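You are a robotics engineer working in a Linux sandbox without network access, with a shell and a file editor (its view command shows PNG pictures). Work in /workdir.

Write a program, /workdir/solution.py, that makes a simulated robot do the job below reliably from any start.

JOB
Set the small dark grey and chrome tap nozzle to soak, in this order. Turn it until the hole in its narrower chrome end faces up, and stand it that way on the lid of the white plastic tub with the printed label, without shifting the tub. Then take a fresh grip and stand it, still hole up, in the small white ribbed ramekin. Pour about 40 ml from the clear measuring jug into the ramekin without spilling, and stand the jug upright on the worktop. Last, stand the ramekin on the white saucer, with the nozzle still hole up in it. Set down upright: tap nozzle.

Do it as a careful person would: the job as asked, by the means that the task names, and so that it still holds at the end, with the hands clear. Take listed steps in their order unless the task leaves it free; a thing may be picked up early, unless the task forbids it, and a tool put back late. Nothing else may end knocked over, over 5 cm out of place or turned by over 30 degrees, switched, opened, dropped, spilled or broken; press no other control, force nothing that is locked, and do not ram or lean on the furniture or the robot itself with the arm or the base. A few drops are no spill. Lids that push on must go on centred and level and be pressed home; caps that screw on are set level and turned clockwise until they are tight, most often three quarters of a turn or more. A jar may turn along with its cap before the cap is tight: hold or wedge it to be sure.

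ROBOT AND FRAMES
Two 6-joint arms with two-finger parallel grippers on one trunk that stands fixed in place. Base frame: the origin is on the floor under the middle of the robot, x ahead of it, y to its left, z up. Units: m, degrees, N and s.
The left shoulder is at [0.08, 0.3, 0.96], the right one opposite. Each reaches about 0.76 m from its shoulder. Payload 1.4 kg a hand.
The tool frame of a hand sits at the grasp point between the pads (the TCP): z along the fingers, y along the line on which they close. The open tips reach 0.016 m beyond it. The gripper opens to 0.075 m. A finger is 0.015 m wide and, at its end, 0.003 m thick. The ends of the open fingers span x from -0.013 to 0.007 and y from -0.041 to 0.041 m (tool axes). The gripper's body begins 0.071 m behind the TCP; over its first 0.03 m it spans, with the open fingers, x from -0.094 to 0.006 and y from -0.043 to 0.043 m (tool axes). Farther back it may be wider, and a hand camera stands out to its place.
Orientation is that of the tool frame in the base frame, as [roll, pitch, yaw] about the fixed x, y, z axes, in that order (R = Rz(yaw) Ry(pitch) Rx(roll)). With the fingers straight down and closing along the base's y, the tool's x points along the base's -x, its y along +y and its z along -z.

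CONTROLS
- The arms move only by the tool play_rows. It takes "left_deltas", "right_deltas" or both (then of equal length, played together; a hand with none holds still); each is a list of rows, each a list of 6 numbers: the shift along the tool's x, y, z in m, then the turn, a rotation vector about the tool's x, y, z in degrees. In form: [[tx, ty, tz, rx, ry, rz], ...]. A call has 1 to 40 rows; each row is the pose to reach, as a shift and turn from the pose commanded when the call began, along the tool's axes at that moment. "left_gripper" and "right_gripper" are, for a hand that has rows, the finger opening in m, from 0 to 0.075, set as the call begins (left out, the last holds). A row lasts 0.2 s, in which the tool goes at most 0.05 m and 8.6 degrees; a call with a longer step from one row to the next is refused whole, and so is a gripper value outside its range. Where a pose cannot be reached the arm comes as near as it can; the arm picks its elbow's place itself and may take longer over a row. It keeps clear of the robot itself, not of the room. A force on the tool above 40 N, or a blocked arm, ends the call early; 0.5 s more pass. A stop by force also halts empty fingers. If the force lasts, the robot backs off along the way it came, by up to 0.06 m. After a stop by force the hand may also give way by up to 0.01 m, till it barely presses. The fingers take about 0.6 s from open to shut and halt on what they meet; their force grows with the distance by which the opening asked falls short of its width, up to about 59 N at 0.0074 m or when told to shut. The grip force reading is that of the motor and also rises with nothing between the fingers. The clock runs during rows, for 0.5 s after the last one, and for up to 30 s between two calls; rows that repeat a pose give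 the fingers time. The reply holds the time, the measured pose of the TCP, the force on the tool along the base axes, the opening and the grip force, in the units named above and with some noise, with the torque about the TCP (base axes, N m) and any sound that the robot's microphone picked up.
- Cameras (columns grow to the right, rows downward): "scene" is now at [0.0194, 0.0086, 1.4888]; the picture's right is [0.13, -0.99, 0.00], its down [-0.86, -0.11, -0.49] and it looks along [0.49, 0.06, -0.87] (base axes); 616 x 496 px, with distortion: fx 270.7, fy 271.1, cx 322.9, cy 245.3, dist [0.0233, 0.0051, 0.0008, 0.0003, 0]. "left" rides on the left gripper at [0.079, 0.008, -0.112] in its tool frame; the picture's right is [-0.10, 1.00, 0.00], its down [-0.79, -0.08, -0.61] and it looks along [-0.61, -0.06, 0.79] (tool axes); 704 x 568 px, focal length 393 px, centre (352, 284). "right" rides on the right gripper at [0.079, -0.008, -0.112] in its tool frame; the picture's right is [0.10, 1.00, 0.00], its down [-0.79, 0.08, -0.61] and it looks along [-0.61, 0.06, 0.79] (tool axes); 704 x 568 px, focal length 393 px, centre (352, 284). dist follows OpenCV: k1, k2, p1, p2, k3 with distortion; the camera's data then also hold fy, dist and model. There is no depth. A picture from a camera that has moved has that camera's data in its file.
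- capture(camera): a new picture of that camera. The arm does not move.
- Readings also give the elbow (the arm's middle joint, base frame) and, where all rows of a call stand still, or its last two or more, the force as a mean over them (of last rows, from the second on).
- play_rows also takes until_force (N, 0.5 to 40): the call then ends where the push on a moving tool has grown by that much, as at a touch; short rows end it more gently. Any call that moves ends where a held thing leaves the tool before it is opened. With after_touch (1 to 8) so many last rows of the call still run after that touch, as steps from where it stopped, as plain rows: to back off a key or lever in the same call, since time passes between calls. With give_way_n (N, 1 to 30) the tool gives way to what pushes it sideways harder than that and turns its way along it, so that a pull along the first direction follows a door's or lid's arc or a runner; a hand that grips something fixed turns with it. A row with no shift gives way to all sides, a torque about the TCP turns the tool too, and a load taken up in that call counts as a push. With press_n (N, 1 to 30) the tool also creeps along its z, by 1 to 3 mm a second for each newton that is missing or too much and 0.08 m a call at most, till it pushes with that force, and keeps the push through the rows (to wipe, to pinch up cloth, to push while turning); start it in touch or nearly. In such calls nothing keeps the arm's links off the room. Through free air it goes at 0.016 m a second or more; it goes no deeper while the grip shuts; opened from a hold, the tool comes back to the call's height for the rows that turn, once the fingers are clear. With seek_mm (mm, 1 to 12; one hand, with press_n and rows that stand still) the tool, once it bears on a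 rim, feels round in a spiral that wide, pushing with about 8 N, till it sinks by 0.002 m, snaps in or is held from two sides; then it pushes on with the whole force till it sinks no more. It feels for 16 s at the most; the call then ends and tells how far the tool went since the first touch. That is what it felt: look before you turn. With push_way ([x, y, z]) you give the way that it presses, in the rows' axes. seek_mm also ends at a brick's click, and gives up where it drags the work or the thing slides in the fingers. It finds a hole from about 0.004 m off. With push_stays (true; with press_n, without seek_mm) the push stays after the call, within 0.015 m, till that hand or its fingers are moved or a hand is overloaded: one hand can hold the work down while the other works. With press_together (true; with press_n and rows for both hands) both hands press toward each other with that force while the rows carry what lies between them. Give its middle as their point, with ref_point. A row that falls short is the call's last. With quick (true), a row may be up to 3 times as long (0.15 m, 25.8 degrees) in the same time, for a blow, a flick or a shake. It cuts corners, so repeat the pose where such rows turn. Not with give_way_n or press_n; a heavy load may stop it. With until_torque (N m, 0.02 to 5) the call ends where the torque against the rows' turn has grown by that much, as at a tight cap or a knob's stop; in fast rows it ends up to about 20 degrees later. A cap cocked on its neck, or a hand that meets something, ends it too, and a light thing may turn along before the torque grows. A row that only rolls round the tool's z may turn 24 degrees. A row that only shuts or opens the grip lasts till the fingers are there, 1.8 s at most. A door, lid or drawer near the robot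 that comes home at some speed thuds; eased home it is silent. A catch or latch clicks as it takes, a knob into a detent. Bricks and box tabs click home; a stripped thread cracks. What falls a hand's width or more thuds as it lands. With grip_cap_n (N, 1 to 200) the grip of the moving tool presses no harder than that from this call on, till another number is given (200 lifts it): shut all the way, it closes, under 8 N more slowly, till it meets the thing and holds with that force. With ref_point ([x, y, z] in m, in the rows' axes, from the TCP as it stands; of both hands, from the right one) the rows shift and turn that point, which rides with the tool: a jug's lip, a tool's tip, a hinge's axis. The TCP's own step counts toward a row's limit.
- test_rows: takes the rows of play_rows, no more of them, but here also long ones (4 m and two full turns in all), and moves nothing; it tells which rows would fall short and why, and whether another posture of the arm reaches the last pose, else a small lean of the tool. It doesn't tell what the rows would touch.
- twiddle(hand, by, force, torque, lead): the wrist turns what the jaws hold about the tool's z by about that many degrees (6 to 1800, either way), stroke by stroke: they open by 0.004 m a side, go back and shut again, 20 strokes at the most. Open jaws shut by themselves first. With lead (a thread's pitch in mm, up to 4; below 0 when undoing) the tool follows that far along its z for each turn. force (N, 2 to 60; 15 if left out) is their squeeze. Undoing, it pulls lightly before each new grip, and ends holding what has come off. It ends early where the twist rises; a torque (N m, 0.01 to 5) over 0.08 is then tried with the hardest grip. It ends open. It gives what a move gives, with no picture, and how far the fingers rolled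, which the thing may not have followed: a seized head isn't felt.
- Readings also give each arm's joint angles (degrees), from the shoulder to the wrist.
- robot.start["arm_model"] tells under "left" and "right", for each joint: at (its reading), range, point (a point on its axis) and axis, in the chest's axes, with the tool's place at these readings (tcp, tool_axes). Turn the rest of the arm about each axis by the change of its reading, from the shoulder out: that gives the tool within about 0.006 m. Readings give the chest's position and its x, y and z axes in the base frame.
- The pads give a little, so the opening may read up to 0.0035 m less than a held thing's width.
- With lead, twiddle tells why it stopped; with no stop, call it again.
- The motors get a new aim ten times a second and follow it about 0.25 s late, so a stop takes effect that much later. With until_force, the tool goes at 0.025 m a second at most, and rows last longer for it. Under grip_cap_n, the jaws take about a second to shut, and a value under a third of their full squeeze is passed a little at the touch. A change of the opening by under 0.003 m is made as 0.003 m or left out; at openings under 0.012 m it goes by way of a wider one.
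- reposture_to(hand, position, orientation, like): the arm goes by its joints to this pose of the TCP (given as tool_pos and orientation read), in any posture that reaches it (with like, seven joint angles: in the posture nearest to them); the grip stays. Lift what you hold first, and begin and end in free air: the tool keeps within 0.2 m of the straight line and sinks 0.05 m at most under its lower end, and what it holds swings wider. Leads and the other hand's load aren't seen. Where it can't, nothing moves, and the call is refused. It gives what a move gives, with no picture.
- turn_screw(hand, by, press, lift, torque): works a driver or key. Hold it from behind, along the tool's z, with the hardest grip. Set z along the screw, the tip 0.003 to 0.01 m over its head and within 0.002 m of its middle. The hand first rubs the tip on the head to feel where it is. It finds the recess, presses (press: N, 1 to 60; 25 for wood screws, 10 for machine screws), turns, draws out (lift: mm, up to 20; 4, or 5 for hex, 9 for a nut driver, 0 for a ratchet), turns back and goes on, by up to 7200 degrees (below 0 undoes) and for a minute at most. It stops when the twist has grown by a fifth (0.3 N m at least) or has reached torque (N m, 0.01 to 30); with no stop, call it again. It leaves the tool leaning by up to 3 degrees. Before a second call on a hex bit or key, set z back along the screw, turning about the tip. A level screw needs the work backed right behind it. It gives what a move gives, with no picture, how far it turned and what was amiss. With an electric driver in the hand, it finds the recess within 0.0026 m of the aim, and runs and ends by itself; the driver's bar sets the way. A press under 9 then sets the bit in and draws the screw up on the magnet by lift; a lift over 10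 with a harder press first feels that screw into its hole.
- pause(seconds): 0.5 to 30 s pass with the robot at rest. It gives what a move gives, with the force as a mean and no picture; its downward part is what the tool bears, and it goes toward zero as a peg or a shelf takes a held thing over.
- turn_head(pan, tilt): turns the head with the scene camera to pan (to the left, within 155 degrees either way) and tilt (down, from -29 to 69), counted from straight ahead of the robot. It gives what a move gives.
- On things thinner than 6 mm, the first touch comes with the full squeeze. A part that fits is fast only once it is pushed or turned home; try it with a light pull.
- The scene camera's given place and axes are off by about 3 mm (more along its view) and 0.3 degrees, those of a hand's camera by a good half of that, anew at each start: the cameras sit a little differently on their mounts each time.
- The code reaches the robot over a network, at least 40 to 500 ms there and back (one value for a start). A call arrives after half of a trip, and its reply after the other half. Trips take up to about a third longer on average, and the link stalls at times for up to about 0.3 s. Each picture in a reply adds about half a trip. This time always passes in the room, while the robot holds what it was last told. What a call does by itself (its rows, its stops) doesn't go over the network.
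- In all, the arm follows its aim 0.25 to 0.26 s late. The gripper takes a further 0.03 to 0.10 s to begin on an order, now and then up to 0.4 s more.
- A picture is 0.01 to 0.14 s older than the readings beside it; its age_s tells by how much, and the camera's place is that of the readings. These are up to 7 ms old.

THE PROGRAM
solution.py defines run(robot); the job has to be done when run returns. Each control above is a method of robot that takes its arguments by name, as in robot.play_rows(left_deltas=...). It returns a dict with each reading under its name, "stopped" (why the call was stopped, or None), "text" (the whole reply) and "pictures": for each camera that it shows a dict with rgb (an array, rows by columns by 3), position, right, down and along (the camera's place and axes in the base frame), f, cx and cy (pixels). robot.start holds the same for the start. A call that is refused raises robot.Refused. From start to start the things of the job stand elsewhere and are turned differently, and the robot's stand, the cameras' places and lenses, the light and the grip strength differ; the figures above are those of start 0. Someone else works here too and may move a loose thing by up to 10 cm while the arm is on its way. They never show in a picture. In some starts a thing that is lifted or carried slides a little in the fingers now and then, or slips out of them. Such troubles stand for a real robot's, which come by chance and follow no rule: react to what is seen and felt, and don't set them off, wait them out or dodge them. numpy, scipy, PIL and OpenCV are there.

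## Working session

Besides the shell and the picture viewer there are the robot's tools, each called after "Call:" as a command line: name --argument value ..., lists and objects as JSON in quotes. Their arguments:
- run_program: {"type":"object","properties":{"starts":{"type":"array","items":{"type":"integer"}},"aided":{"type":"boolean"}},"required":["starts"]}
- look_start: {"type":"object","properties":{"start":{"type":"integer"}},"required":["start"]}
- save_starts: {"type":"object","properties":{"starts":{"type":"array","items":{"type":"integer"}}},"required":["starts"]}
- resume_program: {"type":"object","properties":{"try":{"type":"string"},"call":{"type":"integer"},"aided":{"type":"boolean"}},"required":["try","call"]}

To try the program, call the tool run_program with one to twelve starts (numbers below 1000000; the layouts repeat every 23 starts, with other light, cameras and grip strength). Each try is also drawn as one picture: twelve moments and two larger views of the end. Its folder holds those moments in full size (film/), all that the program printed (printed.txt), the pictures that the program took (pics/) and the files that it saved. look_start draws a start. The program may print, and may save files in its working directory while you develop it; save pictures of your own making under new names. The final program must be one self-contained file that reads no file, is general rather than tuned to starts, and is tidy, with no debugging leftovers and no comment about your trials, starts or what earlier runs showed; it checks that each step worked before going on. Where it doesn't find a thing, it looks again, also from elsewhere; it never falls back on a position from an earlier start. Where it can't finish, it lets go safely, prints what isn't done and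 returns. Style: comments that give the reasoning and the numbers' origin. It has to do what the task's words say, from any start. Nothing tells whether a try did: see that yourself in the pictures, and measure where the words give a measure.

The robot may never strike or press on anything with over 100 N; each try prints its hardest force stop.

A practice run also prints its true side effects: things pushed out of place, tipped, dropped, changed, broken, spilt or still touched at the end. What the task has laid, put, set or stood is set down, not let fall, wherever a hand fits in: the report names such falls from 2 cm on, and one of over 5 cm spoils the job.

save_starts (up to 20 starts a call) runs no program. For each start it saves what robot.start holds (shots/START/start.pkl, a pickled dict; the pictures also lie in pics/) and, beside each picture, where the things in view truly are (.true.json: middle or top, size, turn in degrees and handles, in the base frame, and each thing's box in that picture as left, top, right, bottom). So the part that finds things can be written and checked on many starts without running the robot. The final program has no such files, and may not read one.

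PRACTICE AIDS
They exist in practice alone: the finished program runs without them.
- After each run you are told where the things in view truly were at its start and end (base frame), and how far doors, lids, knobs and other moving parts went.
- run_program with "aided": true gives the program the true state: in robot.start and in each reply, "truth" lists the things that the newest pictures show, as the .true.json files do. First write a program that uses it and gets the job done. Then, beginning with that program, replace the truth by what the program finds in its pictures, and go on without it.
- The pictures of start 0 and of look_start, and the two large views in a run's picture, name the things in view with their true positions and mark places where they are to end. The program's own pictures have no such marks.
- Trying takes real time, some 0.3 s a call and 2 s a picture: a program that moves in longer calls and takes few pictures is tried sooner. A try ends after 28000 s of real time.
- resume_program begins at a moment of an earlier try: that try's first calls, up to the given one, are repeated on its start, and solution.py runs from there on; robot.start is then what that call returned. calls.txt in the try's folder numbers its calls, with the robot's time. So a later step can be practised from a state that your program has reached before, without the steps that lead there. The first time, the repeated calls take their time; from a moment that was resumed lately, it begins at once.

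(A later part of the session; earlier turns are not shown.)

```bash
cd /workdir && cat src/p5_motion.py
```

```text
# ---------------------------------------------------------------- moving
# The joints are springs with friction, so a command has to lead the posture that is wanted:
# by the load's torque over the stiffness, by the friction in the direction of travel, and by
# whatever else the last move showed. Both figures were fitted to commands against readings.

STIFFNESS = np.array([80, 80, 80, 10, 10, 10])  # N m a radian
FRICTION = np.array([0.16, 0.15, 0.42, 0.36, 0.14, 0.24]) * DEG
FRICTION_BY_REACH = np.array([0, 1.2, 0, 0, 0, 0]) * DEG  # more for each metre that the wrist is out
BRISK, CALM, GENTLE = (0.03, 6 * DEG), (0.012, 3 * DEG), (0.004, 1.5 * DEG)  # the most that a row goes
PARKED = np.array([-85, -10, 85, 70, 90, 0]) * DEG  # swung outward, out of the head's view
ALOFT = WORKTOP + 0.2  # a hand above this clears the jug, the tallest thing about
OTHER = {"left": "right", "right": "left"}


class Trouble(Exception):
    """A step did not work out; the text tells why."""


def paced(path, pace):
    """Rows along a path of poses, which speed up and slow down smoothly."""
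    steps = difference(path[1:], path[:-1])
    costs = np.maximum(np.linalg.norm(steps[:, :3], axis=1) / pace[0], np.linalg.norm(steps[:, 3:], axis=1) / pace[1])
    walked = np.append(0, np.cumsum(costs + 1e-9))
    ramp = min(3, int(walked[-1]))  # rows of speeding up, and as many of slowing down
    count = int(np.ceil(walked[-1])) + ramp
    speeds = np.minimum(np.minimum(np.arange(1, count + 1), np.arange(count, 0, -1)), ramp + 1)
    places = np.interp(np.cumsum(speeds) / speeds.sum() * walked[-1], walked, np.arange(len(path)))
    before = np.minimum(places.astype(int), len(steps) - 1)
    return nudge(path[before], steps[before] * (places - before)[:, None])


def apart(body, other):
    """The least distance between two sets of balls; the first may be a stack of sets."""
    (centres, radii), (places, sizes) = body, other
    least = np.inf
    for place, size in zip(places, sizes):
        least = np.minimum(least, (np.linalg.norm(centres - place, axis=-1) - radii).min(-1) - size)
    return least


def raised_by(height, pose):
    return shift(np.asarray(height, float)[..., None] * Z) @ pose


def drawn_back(distance, tool):
    return tool @ shift(-np.asarray(distance, float)[..., None] * Z)


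class Rig:
    """The robot, moved in true poses: the world model turns them into what the arms should read."""

    def __init__(self, robot):
        self.robot = robot
        self.readings = dict(robot.start)
        self.world = World({hand: inverse(self.read(hand)) @ View(hand, robot.start["pictures"][hand]).given
                            for hand in SIDE})
        self.aim = {hand: self.q(hand) for hand in SIDE}  # the last command, as joint angles
        self.heading = {hand: np.zeros(6) for hand in SIDE}  # the way that each joint last went
        self.rest = {hand: np.zeros(6) for hand in SIDE}  # the lead that load and friction don't explain
        self.held = {}  # hand: (name of the thing, its pose in the tool frame)
        self.source = {}  # hand: where its load stood, and how wide the fingers were open round it

    def call(self, control, **arguments):
        reply = getattr(self.robot, control)(**arguments)
        self.readings.update(reply)
        return reply

    def q(self, hand):
        return np.array(self.readings[hand + "_joint angles"])[JOINTS] * DEG

    def gap(self, hand):
        return self.readings[hand + "_finger_gap"]

    def read(self, hand):
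        angles = np.array(self.readings[hand + "_orientation"]) * DEG
        return shift(self.readings[hand + "_tool_pos"]) @ spin(Z, angles[2]) @ spin(Y, angles[1]) @ spin(X, angles[0])

    def tool(self, hand):
        return self.world.arm(hand, self.q(hand))[0]

    def load(self, hand):
        """The pose of what a hand holds."""
        return self.tool(hand) @ self.held[hand][1]

    # ---- rows

    def sag(self, hand, q):
        if hand not in self.held:
            return 0 * q
        name, hold = self.held[hand]
        weight, middle = WEIGHTS[name]
        nearby = q[..., None, :] + 1e-4 * np.vstack([np.zeros(6), np.eye(6)])
        heights = origin(forward(hand, nearby)[0] @ hold @ shift(middle * Z))[..., 2]
        return weight * (heights[..., 1:] - heights[..., :1]) / 1e-4 / STIFFNESS

    def command(self, hand, aims, pace, gap=None):
        """Play rows through the given aims. Rows count from the last command, so that is kept track of."""
        path = forward(hand, np.vstack([self.aim[hand], aims]))[0]
        base, rows = path[0], paced(path, pace)
        for first in range(0, len(rows), 40):
            deltas = inverse(base) @ rows[first:first + 40]
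            arguments = {hand + "_deltas": np.hstack([origin(deltas), rotvec_of(deltas) / DEG]).tolist()}
            if gap is not None:
                arguments[hand + "_gripper"] = gap
            stopped = self.call("play_rows", **arguments)["stopped"]
            if stopped:
                self.aim[hand] = self.q(hand)  # a stop makes the measured pose the command
                self.heading[hand], self.rest[hand] = np.zeros((2, 6))
                raise Trouble(f"the {hand} arm was stopped: {stopped}")
            base = base @ deltas[-1]
        self.aim[hand] = aims[-1]

    def play(self, hand, way, pace, gap=None, learn=True):
        """Run through joint readings. `learn` takes the miss at the end into the lead of the next move."""
        last = way[-1] - np.vstack([self.q(hand), way])[-6:][0]
        self.heading[hand] = np.where(np.abs(last) > 0.1 * DEG, np.sign(last), self.heading[hand])
        reach = np.linalg.norm((forward(hand, way[-1])[1][2] - arm_base(hand))[:2])
        friction = (FRICTION + FRICTION_BY_REACH * reach) * self.heading[hand]
        self.command(hand, way + self.sag(hand, way) + friction + self.rest[hand], pace, gap)
        if learn:  # only a part of it, as friction scatters
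            self.rest[hand] = self.rest[hand] + 0.6 * (way[-1] - self.q(hand))

    def follow(self, hand, path, pace=CALM, **options):
        if self.world.ease(hand, path).min() < -DEG:
            raise Trouble(f"the {hand} arm can't reach where it has to")
        self.play(hand, self.world.readings_for(hand, path)[0], pace, **options)

    def slide(self, hand, goal, pace=CALM, **options):
        """Go straight to a pose."""
        self.follow(hand, blend(self.tool(hand), goal, 9)[1:], pace, **options)

    def settle(self, hand, goal, within=0.002, tries=3):
        """Correct what sag and friction leave of the way to a pose."""
        for _ in range(tries):
            miss = difference(goal, self.tool(hand))
            if np.linalg.norm(miss[:3]) < within and np.linalg.norm(miss[3:]) < within / 0.1:
                break
            self.slide(hand, goal, GENTLE)

    def grip(self, hand, gap, force=200):
        self.call("play_rows", **{hand + "_deltas": [[0.0] * 6] * 2, hand + "_gripper": gap, "grip_cap_n": force})

    # ---- keeping clear

    def body(self, hand, q, gap, load=None):
        """An arm with its hand and load, as the centres and radii of balls."""
        tool, joints = self.world.arm(hand, q)
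        parts = hand_balls(gap)
        if load:
            name, hold = load
            parts = np.vstack([parts, np.column_stack([carry(hold, LOADS[name][:, :3]), LOADS[name][:, 3]])])
        centres, radii = arm_balls(joints)
        return np.concatenate([carry(tool, parts[:, :3]), centres], -2), np.append(parts[:, 3], radii)

    def parked(self, hand):
        return np.abs(self.q(hand) - PARKED).max() < 10 * DEG

    def room(self, hand, q, gap, load=None, ignore=()):
        """How far an arm at the readings q stays from the things, the worktop and the other arm."""
        body = self.body(hand, q, gap, load)
        room = self.world.room(*body, ignore)
        other = OTHER[hand]
        if not self.parked(other):
            room = np.minimum(room, apart(body, self.body(other, self.q(other), self.gap(other), self.held.get(other))))
        return room

    def comfort(self, hand, poses, gap, wanted, ignore=(), load=None):
        """1 for poses with 15 degrees left at each joint and the wanted room; below 0 for impossible ones."""
        score = np.minimum(self.world.ease(hand, poses) / (15 * DEG), 1.0)
        able = score > 0
        if able.any():
            room = self.room(hand, self.world.readings_for(hand, poses[able])[0], gap, load, ignore)
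            score[able] = np.minimum(score[able], room / wanted)
        return score

    # ---- ways through the room

    def go(self, hand, ways, pace, gap=None, wide=0.03):
        """Take the first of several ways that keeps `wide` clear, but for its ends, or else the clearest."""
        best = np.inf, None
        for way in ways:
            room = self.room(hand, way, max(self.gap(hand), gap or 0), self.held.get(hand))
            gone = np.append(0, np.cumsum(np.abs(np.diff(way, axis=0)).max(1)))
            wanted = np.minimum(wide, np.minimum(room[0] + 0.06 * gone, room[-1] + 0.06 * (gone[-1] - gone)))
            lack = (wanted - room).max()
            if lack < best[0]:
                best = lack, way
            if lack < 0.004:
                break
        if best[0] > 0.75 * wide:
            raise Trouble(f"the {hand} arm finds no clear way")
        self.play(hand, best[1], pace, gap)

    def tipped_back(self, hand, q, height):
        """The posture with the shoulder tipped back until the hand and its load are above a height."""
        postures = q - np.arange(0, max(q[1] - LOWEST[1] - 8 * DEG, DEG), 2 * DEG)[:, None] * np.eye(6)[1]
        centres, radii = self.body(hand, postures, OPEN, self.held.get(hand))
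        lowest = (centres[..., 2] - radii)[:, :-6].min(-1)  # the last six balls are the arm's
        return postures[np.argmax(np.minimum(lowest, height))]

    def swing(self, hand, goal, pace=BRISK, gap=None):
        """Go by the joints to a posture, lifting the arm over whatever is in the way."""
        def ways(start):
            for height in (0, *(ALOFT + np.arange(-0.1, 0.11, 0.04))):
                corners = [start, self.tipped_back(hand, start, height), self.tipped_back(hand, goal, height), goal]
                yield np.vstack([np.linspace(a, b, 20) for a, b in zip(corners, corners[1:]) if (a != b).any()])

        self.rest[hand] = np.zeros(6)
        self.go(hand, ways(self.q(hand)), pace, gap)

    def travel(self, hand, goal, pace=BRISK, gap=None):
        self.swing(hand, self.world.readings_for(hand, goal)[0], pace, gap)

    def ferry(self, hand, goal, pace=CALM):
        """Carry a load to a pose without tilting it: up, across and down, no higher than need be."""
        def ways(start):
            for top in max(start[2, 3], goal[2, 3]) + np.arange(0, 0.13, 0.01):
                corners = [start, raised_by(top - start[2, 3], start), raised_by(top - goal[2, 3], goal), goal]
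                path = np.concatenate([blend(a, b, 16) for a, b in zip(corners, corners[1:]) if not np.allclose(a, b)])
                path = path @ inverse(self.held[hand][1])
                if self.world.ease(hand, path).min() > 0:
                    yield self.world.readings_for(hand, path)[0]

        self.go(hand, ways(self.load(hand)), pace, wide=0.015)

    def park(self, hand):
        if not self.parked(hand):
            self.swing(hand, PARKED)

    # ---- taking and setting down

    def take(self, hand, name, widths, force, hold=None):
        """Shut the fingers on a part whose width should read between two figures."""
        self.source[hand] = self.world.pose(name), self.gap(hand)
        self.grip(hand, 0.0, force)
        if DEBUG: print('gap', self.gap(hand), SHOW(name))
        if not widths[0] <= self.gap(hand) <= widths[1]:
            self.grip(hand, self.source[hand][1])
            raise Trouble(f"the fingers missed the {name}")
        self.held[hand] = name, inverse(self.tool(hand)) @ self.world.pose(name) if hold is None else hold
        del self.world.floor[name]

    def set_down(self, hand, place, floor):
        """Lower a load till it stands, which it should in the pose `place`, and let go of it."""
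        name, hold = self.held[hand]
        goal = place @ inverse(hold)
        self.slide(hand, raised_by(0.022, goal))
        self.settle(hand, raised_by(0.022, goal), 0.004)
        self.slide(hand, raised_by(0.012, goal), GENTLE)
        self.settle(hand, raised_by(0.012, goal), 0.0025, 2)
        # The force readings are too rough to feel this. But the arm is soft, so it simply stays
        # behind its command once the load stands. Above the expected height it may only be sticking.
        for height in np.arange(0.006, -0.027, -0.004):
            self.follow(hand, raised_by([height], goal), GENTLE, learn=False)
            above = self.load(hand)[2, 3] - place[2, 3]
            if above - height > (0.006 if above < 0.005 else 0.013):
                break
        else:
            raise Trouble(f"the {name} met nothing to stand on")
        if above > 0.012:
            raise Trouble(f"something is in the {name}'s way")
        # Slacken the arm first, or it would spring when the fingers open.
        stood = self.load(hand)
        del self.held[hand]
        self.heading[hand], self.rest[hand] = np.zeros((2, 6))
        self.play(hand, self.q(hand)[None], GENTLE, learn=False)
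        self.grip(hand, self.source[hand][1] + 0.004)
        if DEBUG: print('stood', origin(stood), angle_between(stood[:3, 2], Z) / DEG, SHOW(name))
        self.world.put(name, [*stood[:2, 3], azimuth_of(stood[:3, 0])], floor)

    def withdraw(self, hand, distance=0.05, upward=0.0):
        """Take the hand off a thing: straight back and so much upward, or more upward if the arm can't do that."""
        tool = self.tool(hand)
        ways = unit(-tool[:3, 2] + (upward + np.array([0, 0.5, 1, 3]))[:, None] * Z)
        paths = shift(ways[:, None] * np.linspace(0, distance, 9)[1:, None]) @ tool
        able = np.cumprod(self.world.ease(hand, paths) > 0, -1).sum(-1)
        if able.max():
            self.follow(hand, paths[able.argmax(), :able.max()])

    # ---- pictures

    def view(self, camera):
        """A new picture, with the robot's own parts and its loads masked out."""
        view = View(camera, self.call("capture", camera=camera)["pictures"][camera])
        view.q = None if camera == "scene" else self.q(camera)
        view.pose = self.world.camera(view, self.world.x)
        for hand in SIDE:
            tool, joints = self.world.arm(hand, self.q(hand))
            parts = [carry(tool, part) for part in hand_parts(self.gap(hand))]
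            if hand != camera:
                cube = 0.045 * np.stack(grid([-1, 1], [-1, 1], [-1, 1]), -1)
                chain = [arm_base(hand), *joints, origin(tool @ shift([-0.044, 0, -0.11]))]
                parts += [np.vstack([a + cube, b + cube]) for a, b in zip(chain, chain[1:])]
            for part in parts:
                view.free &= 1 - view.cover(part, 5)
        view.with_loads = view.free.copy()
        for hand, (name, _) in self.held.items():
            view.free &= 1 - view.cover(carry(self.load(hand), BODIES[name][::4]), 8)
        return view

    def vantages(self, hand, target, distance, pitch, azimuth=None):
        """Tool poses whose camera looks at a point, and how far each is from the one asked for."""
        if azimuth is None:
            azimuth = azimuth_of(target - arm_base(hand))
        aside, steeper, farther = grid(np.arange(-60, 61, 15) * DEG, np.arange(-18, 37, 6) * DEG, [0, 0.04, 0.08, 0.14])
        ray = np.array([-0.3, 0, 0.954])  # the middle of the picture's part that the fingers leave free
        eye = origin(self.world.mounts[hand]) + (distance + farther[:, None]) * ray
        poses = shift(target) @ pointing(azimuth + aside, pitch + steeper) @ shift(-eye)
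        return poses, 0.3 * np.abs(aside) + np.abs(steeper) + 2.5 * farther

    def look(self, hand, target, distance, pitch=25 * DEG, azimuth=None):
        """Bring a hand's camera before a point and take a picture."""
        poses, cost = self.vantages(hand, target, distance, pitch, azimuth)
        comfort = self.comfort(hand, poses, OPEN, 0.07)
        if comfort.max() < 0.3:
            raise Trouble(f"the {hand} hand can't get a view")
        self.travel(hand, poses[np.argmin(cost + 10 * np.maximum(0.5 - comfort, 0))], gap=OPEN)
        return self.view(hand)
```

```bash
cd /workdir && cat src/p6_nozzle.py src/p7_jug.py
```

```text
# ---------------------------------------------------------------- keeping track of the white things

WORK_AREA = np.array([0.6, -0.05, WORKTOP]), (0.3, 0.52)  # middle and half widths of the worktop within reach
MOVED = 0.13  # someone may shift a thing by 10 cm


def seat(world, name):
    """The middle of the surface on which a white thing bears another."""
    return world.where(name) + SEATS[name] * Z


def survey(rig, names):
    """Seek things with the head, the idle arms being out of its view."""
    world = rig.world
    for hand in set(SIDE) - set(rig.held):
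        rig.park(hand)
    for pan, tilt in ((0, 52), (-15, 44), (15, 44)):
        rig.call("turn_head", pan=pan, tilt=tilt)
        view = rig.view("scene")
        seen = world.see(view)
        names = [name for name in names if not seen.get(name)]
        for name in names:
            world.floor.pop(name, None)
        names = [name for name in names if name == "jug" or not find_white(world, view, name, *WORK_AREA)]
        world.see(view)
        if "jug" in names:
            place, rim, _ = find_jug(world, view, *WORK_AREA)
            if DEBUG: print('jug', place, rim, _, SHOW('jug'))
            if rim > 0.68:  # chance lines reach 0.6
                world.put("jug", place)
                names.remove("jug")
        if not names:
            return
    raise Trouble("can't find the " + " or the ".join(names))


def spot(rig, view, name):
    """Whether a picture shows a white thing, at its place or moved from it."""
    world = rig.world
    return (world.see(view).get(name)
            or find_white(world, view, name, world.where(name), MOVED) and world.see(view).get(name))


def visit(rig, hand, name, distance=0.25, pitch=25 * DEG):
    """Have a close look at a white thing, wherever it is by now. Returns the picture."""
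    for _ in range(3):
        before = rig.world.where(name)
        view = rig.look(hand, before + RINGS[name][-1][1] / 2 * Z, distance, pitch)
        if not spot(rig, view, name):
            survey(rig, [name])
        elif np.linalg.norm(rig.world.where(name) - before) < 0.04:
            return view
    raise Trouble(f"can't get a clear view of the {name}")


def prepare(rig):
    """Clear the head's view, find the white things, and learn how each camera sits."""
    for hand in SIDE:
        rig.play(hand, np.linspace(rig.q(hand), rig.tipped_back(hand, rig.q(hand), ALOFT), 9), BRISK, OPEN)
        rig.park(hand)
    survey(rig, ["bowl", "saucer", "tub", "ramekin", "jug"])  # the large ones first: they could pass for a small one
    for hand in SIDE:
        rig.world.see_fingers(View(hand, rig.call("capture", camera=hand)["pictures"][hand]), rig.gap(hand))


def orient(rig, hand):
    """Learn an arm's errors from a wide view: among several things, one that was moved can't mislead."""
    world = rig.world
    slot = world.slot[hand, "joints"]
    for distance in (0.38, 0.44, 0.34):
        if world.covariance[slot[3], slot[3]] < (1.5 * DEG) ** 2:
            return
        names = ["tub", "saucer", "bowl" if hand == "right" else "ramekin"]
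        world.see(rig.look(hand, np.mean([world.where(name) for name in names], 0), distance, 30 * DEG))


def confirm(rig, hand, name):
    """Check from where the hand is that nobody has moved a thing; the head looks if the hand can't."""
    world = rig.world
    before = world.where(name)
    for camera in (hand, "scene"):
        seen = world.see(rig.view(camera), name)
        if DEBUG: print('  confirm', camera, seen, (world.where(name) - before)[:2] * 1e3)
        there = seen.get(name, seen.get(world.host) if name == "nozzle" else None)
        if np.linalg.norm(world.where(name) - before) > 0.015:
            break
        if there or there is None and camera == "scene":
            return
    raise Trouble(f"the {name} is not where it was")


def reach_for(rig, hand, name, grip, gap, back):
    """Bring the open hand to a grip on a thing; back(distance, pose) tells the way that it comes."""
    world = rig.world
    rig.travel(hand, back(0.05, world.pose(name) @ grip), gap=gap)
    confirm(rig, hand, name)
    for distance in (0.03, 0.0):
        goal = back(distance, world.pose(name) @ grip)
        rig.slide(hand, goal, GENTLE)
        rig.settle(hand, goal, tries=2)
    if DEBUG: d = difference(goal, rig.tool(hand)); print('  at', d[:3] * 1e3, d[3:] / DEG, world.pose(name)[:3, 3], SHOW(name))


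# ---------------------------------------------------------------- the nozzle

NOZZLE_GAP = 0.044  # 6 mm to spare on each side of the thread
THREAD = shift(0.047 * Z)  # where the pads take the nozzle


def nozzle_grip(around, pitch, roll):
    """A grip on the thread, in the nozzle's frame. The tips reach 6 mm past the nozzle's axis."""
    return THREAD @ pointing(around, pitch, roll) @ shift(-0.01 * Z)


def locate_nozzle(rig, hand):
    """Find the nozzle in or on one of the white things, the likeliest first."""
    world = rig.world
    for host in dict.fromkeys([world.host or "bowl", "bowl", "tub", "ramekin", "saucer"]):
        view = visit(rig, hand, host, 0.22, 20 * DEG)
        world.host = host
        half = {"bowl": 0.024, "tub": 0.04, "ramekin": 0.02, "saucer": 0.04}[host]
        found = [(*find_nozzle(world, view, seat(world, host), half, lying), lying) for lying in (False, True)]
        if DEBUG: print('nozzle', host, found)
        fits, place, world.lying = max(found, key=lambda entry: entry[0])
        if fits > 0.65:
            world.put("nozzle", place, seat(world, host)[2])
            world.see(view, "nozzle")
            return
    raise Trouble("can't find the nozzle")


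def standing_poses(rig, hand, point, grips):
    """For each grip that points along x, the best tool pose to stand the nozzle at a point, and its comfort."""
    # The nozzle may lean a little as it is let go, if that eases the wrist: it topples only from 35 degrees.
    sides, leans = grid(np.arange(-180, 180, 6) * DEG, np.array([0, 3, 6]) * DEG)
    feet = raised_by(0.018 * np.sin(leans), shift(point) @ spin(Z, sides))
    poses = feet @ spin(Y, leans) @ grips[:, None]
    ways = np.stack([poses, raised_by(0.05, poses), drawn_back(0.03, poses)], -3)
    comfort = np.minimum(rig.comfort(hand, ways[..., 1:, :, :], NOZZLE_GAP, 0.02, ["nozzle"]).min(-1),
                         rig.comfort(hand, poses, NOZZLE_GAP, 0.008, ["nozzle"]))
    aside = np.abs(wrap(sides - azimuth_of(point - arm_base(hand))))
    best = np.argmax(comfort - 0.1 * aside - 3 * leans, -1)
    return poses[np.arange(len(best)), best], comfort[np.arange(len(best)), best]


def plan_nozzle(rig, hand, point):
    """A grip that suits both taking the nozzle and standing it at a point.

    Returns its comfort, the grip to come with, and the grip as it will be once the jaws have shut.
    """
    world = rig.world
    # In the bowl the hand can only slant with its slim camera side toward the wall, hence both rolls.
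    pitch, roll = grid(np.arange(40, 96, 5) * DEG, [0, np.pi]) if world.lying else grid(np.arange(20, 61, 5) * DEG, [0])
    stand = standing_poses(rig, hand, point, nozzle_grip(0 * pitch, pitch, roll))[1]
    if world.lying:  # the jaws turn it into line as they shut, so the hand may come a little askew
        around, skew = grid(np.arange(-42, 43, 3) * DEG, np.array([0, -10, 10]) * DEG)
    else:
        around, skew = grid(np.arange(-180, 180, 10) * DEG, [0.0])
    nozzle = world.pose("nozzle")
    grips = nozzle_grip(around, pitch[:, None], roll[:, None])
    poses = spin(Z, skew, origin(nozzle @ THREAD)) @ nozzle @ grips
    take = rig.comfort(hand, drawn_back([0, 0.025, 0.05], poses[..., None, :, :]), NOZZLE_GAP, 0.004, ["nozzle"]).min(-1)
    aside = around if world.lying else wrap(azimuth_of(poses[..., :3, 2]) - azimuth_of(origin(nozzle) - arm_base(hand)))
    cost = np.abs(skew) + 0.1 * np.abs(aside) + 0.2 * np.abs(pitch - 35 * DEG)[:, None]
    comfort = np.minimum(take, stand[:, None])
    k, n = np.unravel_index(np.argmax(comfort - cost), cost.shape)
    if DEBUG: print('plan', pitch[k] / DEG, roll[k] / DEG, around[n] / DEG, skew[n] / DEG, take[k, n], stand[k])
    return comfort[k, n], inverse(nozzle) @ poses[k, n], grips[k, n]


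def check_nozzle_hold(rig, hand):
    """Measure how the nozzle sits in the fingers, which may change while it is carried."""
    view = rig.view(hand)
    hold = rig.held[hand][1]
    view.free = view.with_loads
    tool = rig.tool(hand)

    def pose(z):
        return tool @ nudge(hold @ THREAD, z) @ inverse(THREAD)

    def traces(z):
        points, normals, kind, contrast = outline_of("nozzle", view, pose(z))
        clear = sample(view.free, view.project(carry(pose(z), points))) > 0
        return [Trace("nozzle", view, lambda z: view.project(carry(pose(z), points[clear])),
                      normals[clear], kind, contrast, 2.0)]

    # It can't leave the pads' plane. Only if it isn't about where it was gripped is it sought farther.
    for slide, swing, reaches in ((0.0015, 1 * DEG, (8, 5, 3)), (0.004, 6 * DEG, (24, 14, 8, 4, 3))):
        spread = np.array([slide, 0.001, slide, DEG, swing, DEG])
        z, _, support = fit(traces, np.zeros(6), np.diag(spread ** 2), reaches)
        if DEBUG: print('  hold', z[:3] * 1e3, z[3:] / DEG, support)
        if share(support, "nozzle", 40) > (SEEN if swing < 2 * DEG else FOUND):
            rig.held[hand] = "nozzle", inverse(tool) @ pose(z)
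            break
    if DEBUG: print('  est', origin(rig.load(hand) @ shift(0.029 * Z)), angle_between(rig.load(hand)[:3, 2], Z) / DEG, SHOW('nozzle'))


def stand_nozzle(rig, target):
    """Take the nozzle from where it is, and stand it hole up on the tub or in the ramekin."""
    world, hand = rig.world, "right"
    orient(rig, hand)
    visit(rig, hand, target)
    locate_nozzle(rig, hand)
    comfort, grip, aligned = plan_nozzle(rig, hand, seat(world, target))
    if comfort < 0.1:
        raise Trouble("no grip on the nozzle can be reached")
    reach_for(rig, hand, "nozzle", grip, NOZZLE_GAP, drawn_back)
    rig.take(hand, "nozzle", (0.028, 0.035), 40, inverse(aligned))
    rig.withdraw(hand, 0.04) if world.lying else rig.slide(hand, raised_by(0.03, rig.tool(hand)))

    def standing():
        grip = inverse(rig.held[hand][1])
        grip = spin(Z, -azimuth_of(grip[:3, 2])) @ grip
        return standing_poses(rig, hand, seat(world, target), grip[None])[0][0]

    rig.travel(hand, raised_by(0.05, standing()), CALM)
    check_nozzle_hold(rig, hand)
    confirm(rig, hand, target)
    rig.set_down(hand, standing() @ rig.held[hand][1], seat(world, target)[2])
    world.host, world.lying = target, False
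    rig.withdraw(hand)
    if DEBUG: print('left', SHOW('nozzle', target))


# ---------------------------------------------------------------- the jug

HANDLE_GAP, WALL_GAP = 0.03, 0.022
# The jaws take the handle's bar from the side, one finger passing between it and the jug. The
# finger's slanting back has to stay under the handle's bridge, and the camera above the worktop:
# that leaves a pitch of about 65 degrees, 6 cm up the bar.
HANDLE_GRIP = shift([0.094, 0, 0.06]) @ pointing(-90 * DEG, 65 * DEG) @ shift(-0.01 * Z)
CARRIED = 0.02  # how high a full vessel is carried: it would land upright if it slipped
LIP_HEIGHT = WORKTOP + 0.072  # 2.6 cm above the ramekin's rim, and just above the nozzle
DRY_TILT = 45 * DEG  # up to this tilt the jug keeps half a litre


def wall_grip(radius, top, around, way, pitch, depth=0.02):
    """A pinch on the wall of a round vessel, in its frame; `way` is 1 or -1 for the way that the hand faces."""
    # A finger is a wedge of 48 degrees. Where it crosses the rim, its middle is put on the wall.
    ahead = depth * (np.tan(pitch) - np.tan(48 * DEG - pitch)) / 2
    tip = np.stack(np.broadcast_arrays(radius, way * ahead, top - depth), -1)
    return spin(Z, around) @ shift(tip) @ pointing(way * np.pi / 2, pitch) @ shift(-0.016 * Z)


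def landing(world, heading):
    """Where the stream is to enter the ramekin: it runs along the gap beside the nozzle, where that is wider."""
    middle, nozzle = world.where("ramekin"), world.where("nozzle")
    aside = level(heading + np.pi / 2)
    off = ((nozzle - middle) * aside).sum(-1, keepdims=True)
    return middle + aside * (off - np.where(off > -0.002, 1, -1) * (RAMEKIN_INSIDE + 0.014)) / 2


def pouring(world, heading, tilt):
    """The jug's poses for pouring toward an azimuth: it tilts about its lip, as low as its foot allows."""
    heading, tilt = np.broadcast_arrays(heading, tilt)
    # The stream lands 0 to 1 cm ahead of the lip. While nothing can run, the jug keeps farther off.
    back = 0.01 + 0.07 * np.clip(1 - tilt / DRY_TILT, 0, 1)
    lip = landing(world, heading) + (LIP_HEIGHT - WORKTOP) * Z - back[..., None] * level(heading)
    poses = shift(lip) @ spin(Z, heading + np.pi) @ spin(Y, -tilt) @ shift(-LIP)
    foot = origin(poses @ shift(-JUG_FOOT * X))[..., 2]
    return raised_by(np.maximum(WORKTOP + CARRIED - foot, 0), poses)


def plan_pour(rig, hand, grip):
    """The best azimuth to pour toward with a grip, and its comfort."""
    headings = np.arange(-180, 180, 6) * DEG
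    poses = pouring(rig.world, headings[:, None], np.arange(0, 91, 10) * DEG) @ grip
    comfort = rig.comfort(hand, poses, 0.01, 0.015, ["jug"], ("jug", inverse(grip))).min(-1)
    natural = azimuth_of(rig.world.where("ramekin") - arm_base(hand)) + azimuth_of(grip[:3, 2])
    best = np.argmax(comfort - 0.2 * np.abs(wrap(headings - natural)))
    return headings[best], comfort[best]


def locate_jug(rig, hand):
    """Find how the jug stands and is turned. Its spout is faint, so two views have to agree."""
    world = rig.world
    turns = []
    for aside in np.array([-15, 25, -45, 5, 50, -30]) * DEG:
        before = world.where("jug")
        view = rig.look(hand, before + JUG_HEIGHT * Z, 0.22, 15 * DEG, azimuth_of(before - arm_base(hand)) + aside)
        world.see(view)
        place, rim, spout = find_jug(world, view, before, MOVED)
        if DEBUG: print('  jug', place[:2], place[2] / DEG, rim, spout, SHOW('jug'))
        if rim < FOUND:
            survey(rig, ["jug"])
            continue
        if np.linalg.norm(place[:2] - before[:2]) > 0.02:
            turns = []
        if not turns or abs(wrap(place[2] - world.x[world.slot["jug"]][2])) > 6 * DEG:
            world.put("jug", place)
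        world.see(view, "jug")
        if spout > 0.5:
            if any(abs(wrap(place[2] - earlier)) < 6 * DEG for earlier in turns):
                return
            turns.append(place[2])
    raise Trouble("can't make out the jug's spout")


def handle_comfort(rig, hand, poses):
    """How well the hand can take the jug by its handle and lift it, in each of these poses."""
    tools = poses @ HANDLE_GRIP
    ways = np.stack([tools, drawn_back(0.05, tools), raised_by(CARRIED, tools)], -3)
    return rig.comfort(hand, ways, HANDLE_GAP, 0.015, ["jug"]).min(-1)


def plan_turn(rig, hand):
    """A pinch on the jug's rim and a turn that brings the handle to the hand, or as near as one stroke can."""
    world = rig.world
    jug = world.pose("jug")
    turns = np.arange(-180, 181, 5) * DEG
    value = np.minimum(handle_comfort(rig, hand, jug @ spin(Z, turns)), 1.0)
    side = azimuth_of(origin(jug) - arm_base(hand)) + 100 * DEG  # the middle of the turns that suit the arm
    left = np.abs(wrap(azimuth_of(jug[:3, 0]) + turns - side))
    around, way, pitch = grid(np.arange(-140, 141, 10) * DEG, [-1, 1], np.array([24, 40]) * DEG)
    grips = wall_grip(JUG_RADIUS - 0.002, JUG_HEIGHT, around, way, pitch)
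    tools = (jug @ spin(Z, turns)) @ grips[:, None]
    able = rig.comfort(hand, raised_by([0.0, 0.03], tools[..., None, :, :]), WALL_GAP, 0.02, ["jug"]).min(-1)
    handle = carry(raised_by(0.01, jug @ spin(Z, turns)), HANDLE)
    able = np.minimum(able, world.room(handle, 0.01, ["jug"]) / 0.01)
    middle = len(turns) // 2
    for half in (able[:, middle:], able[:, middle::-1]):  # a stroke is as good as its worst part
        half[:] = np.minimum.accumulate(half, 1)
    score = np.minimum(able, 0.6) + 0.5 * np.clip(value, 0, 1) - 0.3 * left - 0.05 * np.abs(turns) - 0.5 * pitch[:, None]
    score[(able < 0.25) | (np.abs(around) < 40 * DEG)[:, None]] = -np.inf  # the handle is in the way there
    k, n = np.unravel_index(np.argmax(score), score.shape)
    if DEBUG: print('turn', around[k] / DEG, way[k], pitch[k] / DEG, turns[n] / DEG, able[k, n], value[n], left[n] / DEG)
    if not np.isfinite(score[k, n]) or n == middle:
        raise Trouble("the jug's handle can't be turned toward the hand")
    return grips[k], turns[n]


def turn_jug(rig, hand):
    """Pinch the jug's rim, lift it a little and turn it on the spot."""
    world = rig.world
    grip, angle = plan_turn(rig, hand)
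    reach_for(rig, hand, "jug", grip, WALL_GAP, raised_by)
    start = world.pose("jug")
    rig.take(hand, "jug", (0.0, 0.008), 200)  # so thin a wall hardly reads: the next look tells
    rig.slide(hand, raised_by(0.015, start @ grip), GENTLE)
    rig.settle(hand, raised_by(0.015, start @ grip), 0.003, 2)
    rig.follow(hand, raised_by(0.015, start @ spin(Z, np.linspace(0, angle, 24)) @ grip))
    rig.set_down(hand, start @ spin(Z, angle), WORKTOP)
    rig.withdraw(hand, 0.045, 9)


def take_jug(rig, hand):
    world = rig.world
    orient(rig, hand)
    for _ in range(5):
        locate_jug(rig, hand)
        if handle_comfort(rig, hand, world.pose("jug")) > 0.6:
            reach_for(rig, hand, "jug", HANDLE_GRIP, HANDLE_GAP, drawn_back)
            rig.take(hand, "jug", (0.005, 0.013), 200)
            return
        turn_jug(rig, hand)
    raise Trouble("the jug's handle stays out of reach")
```

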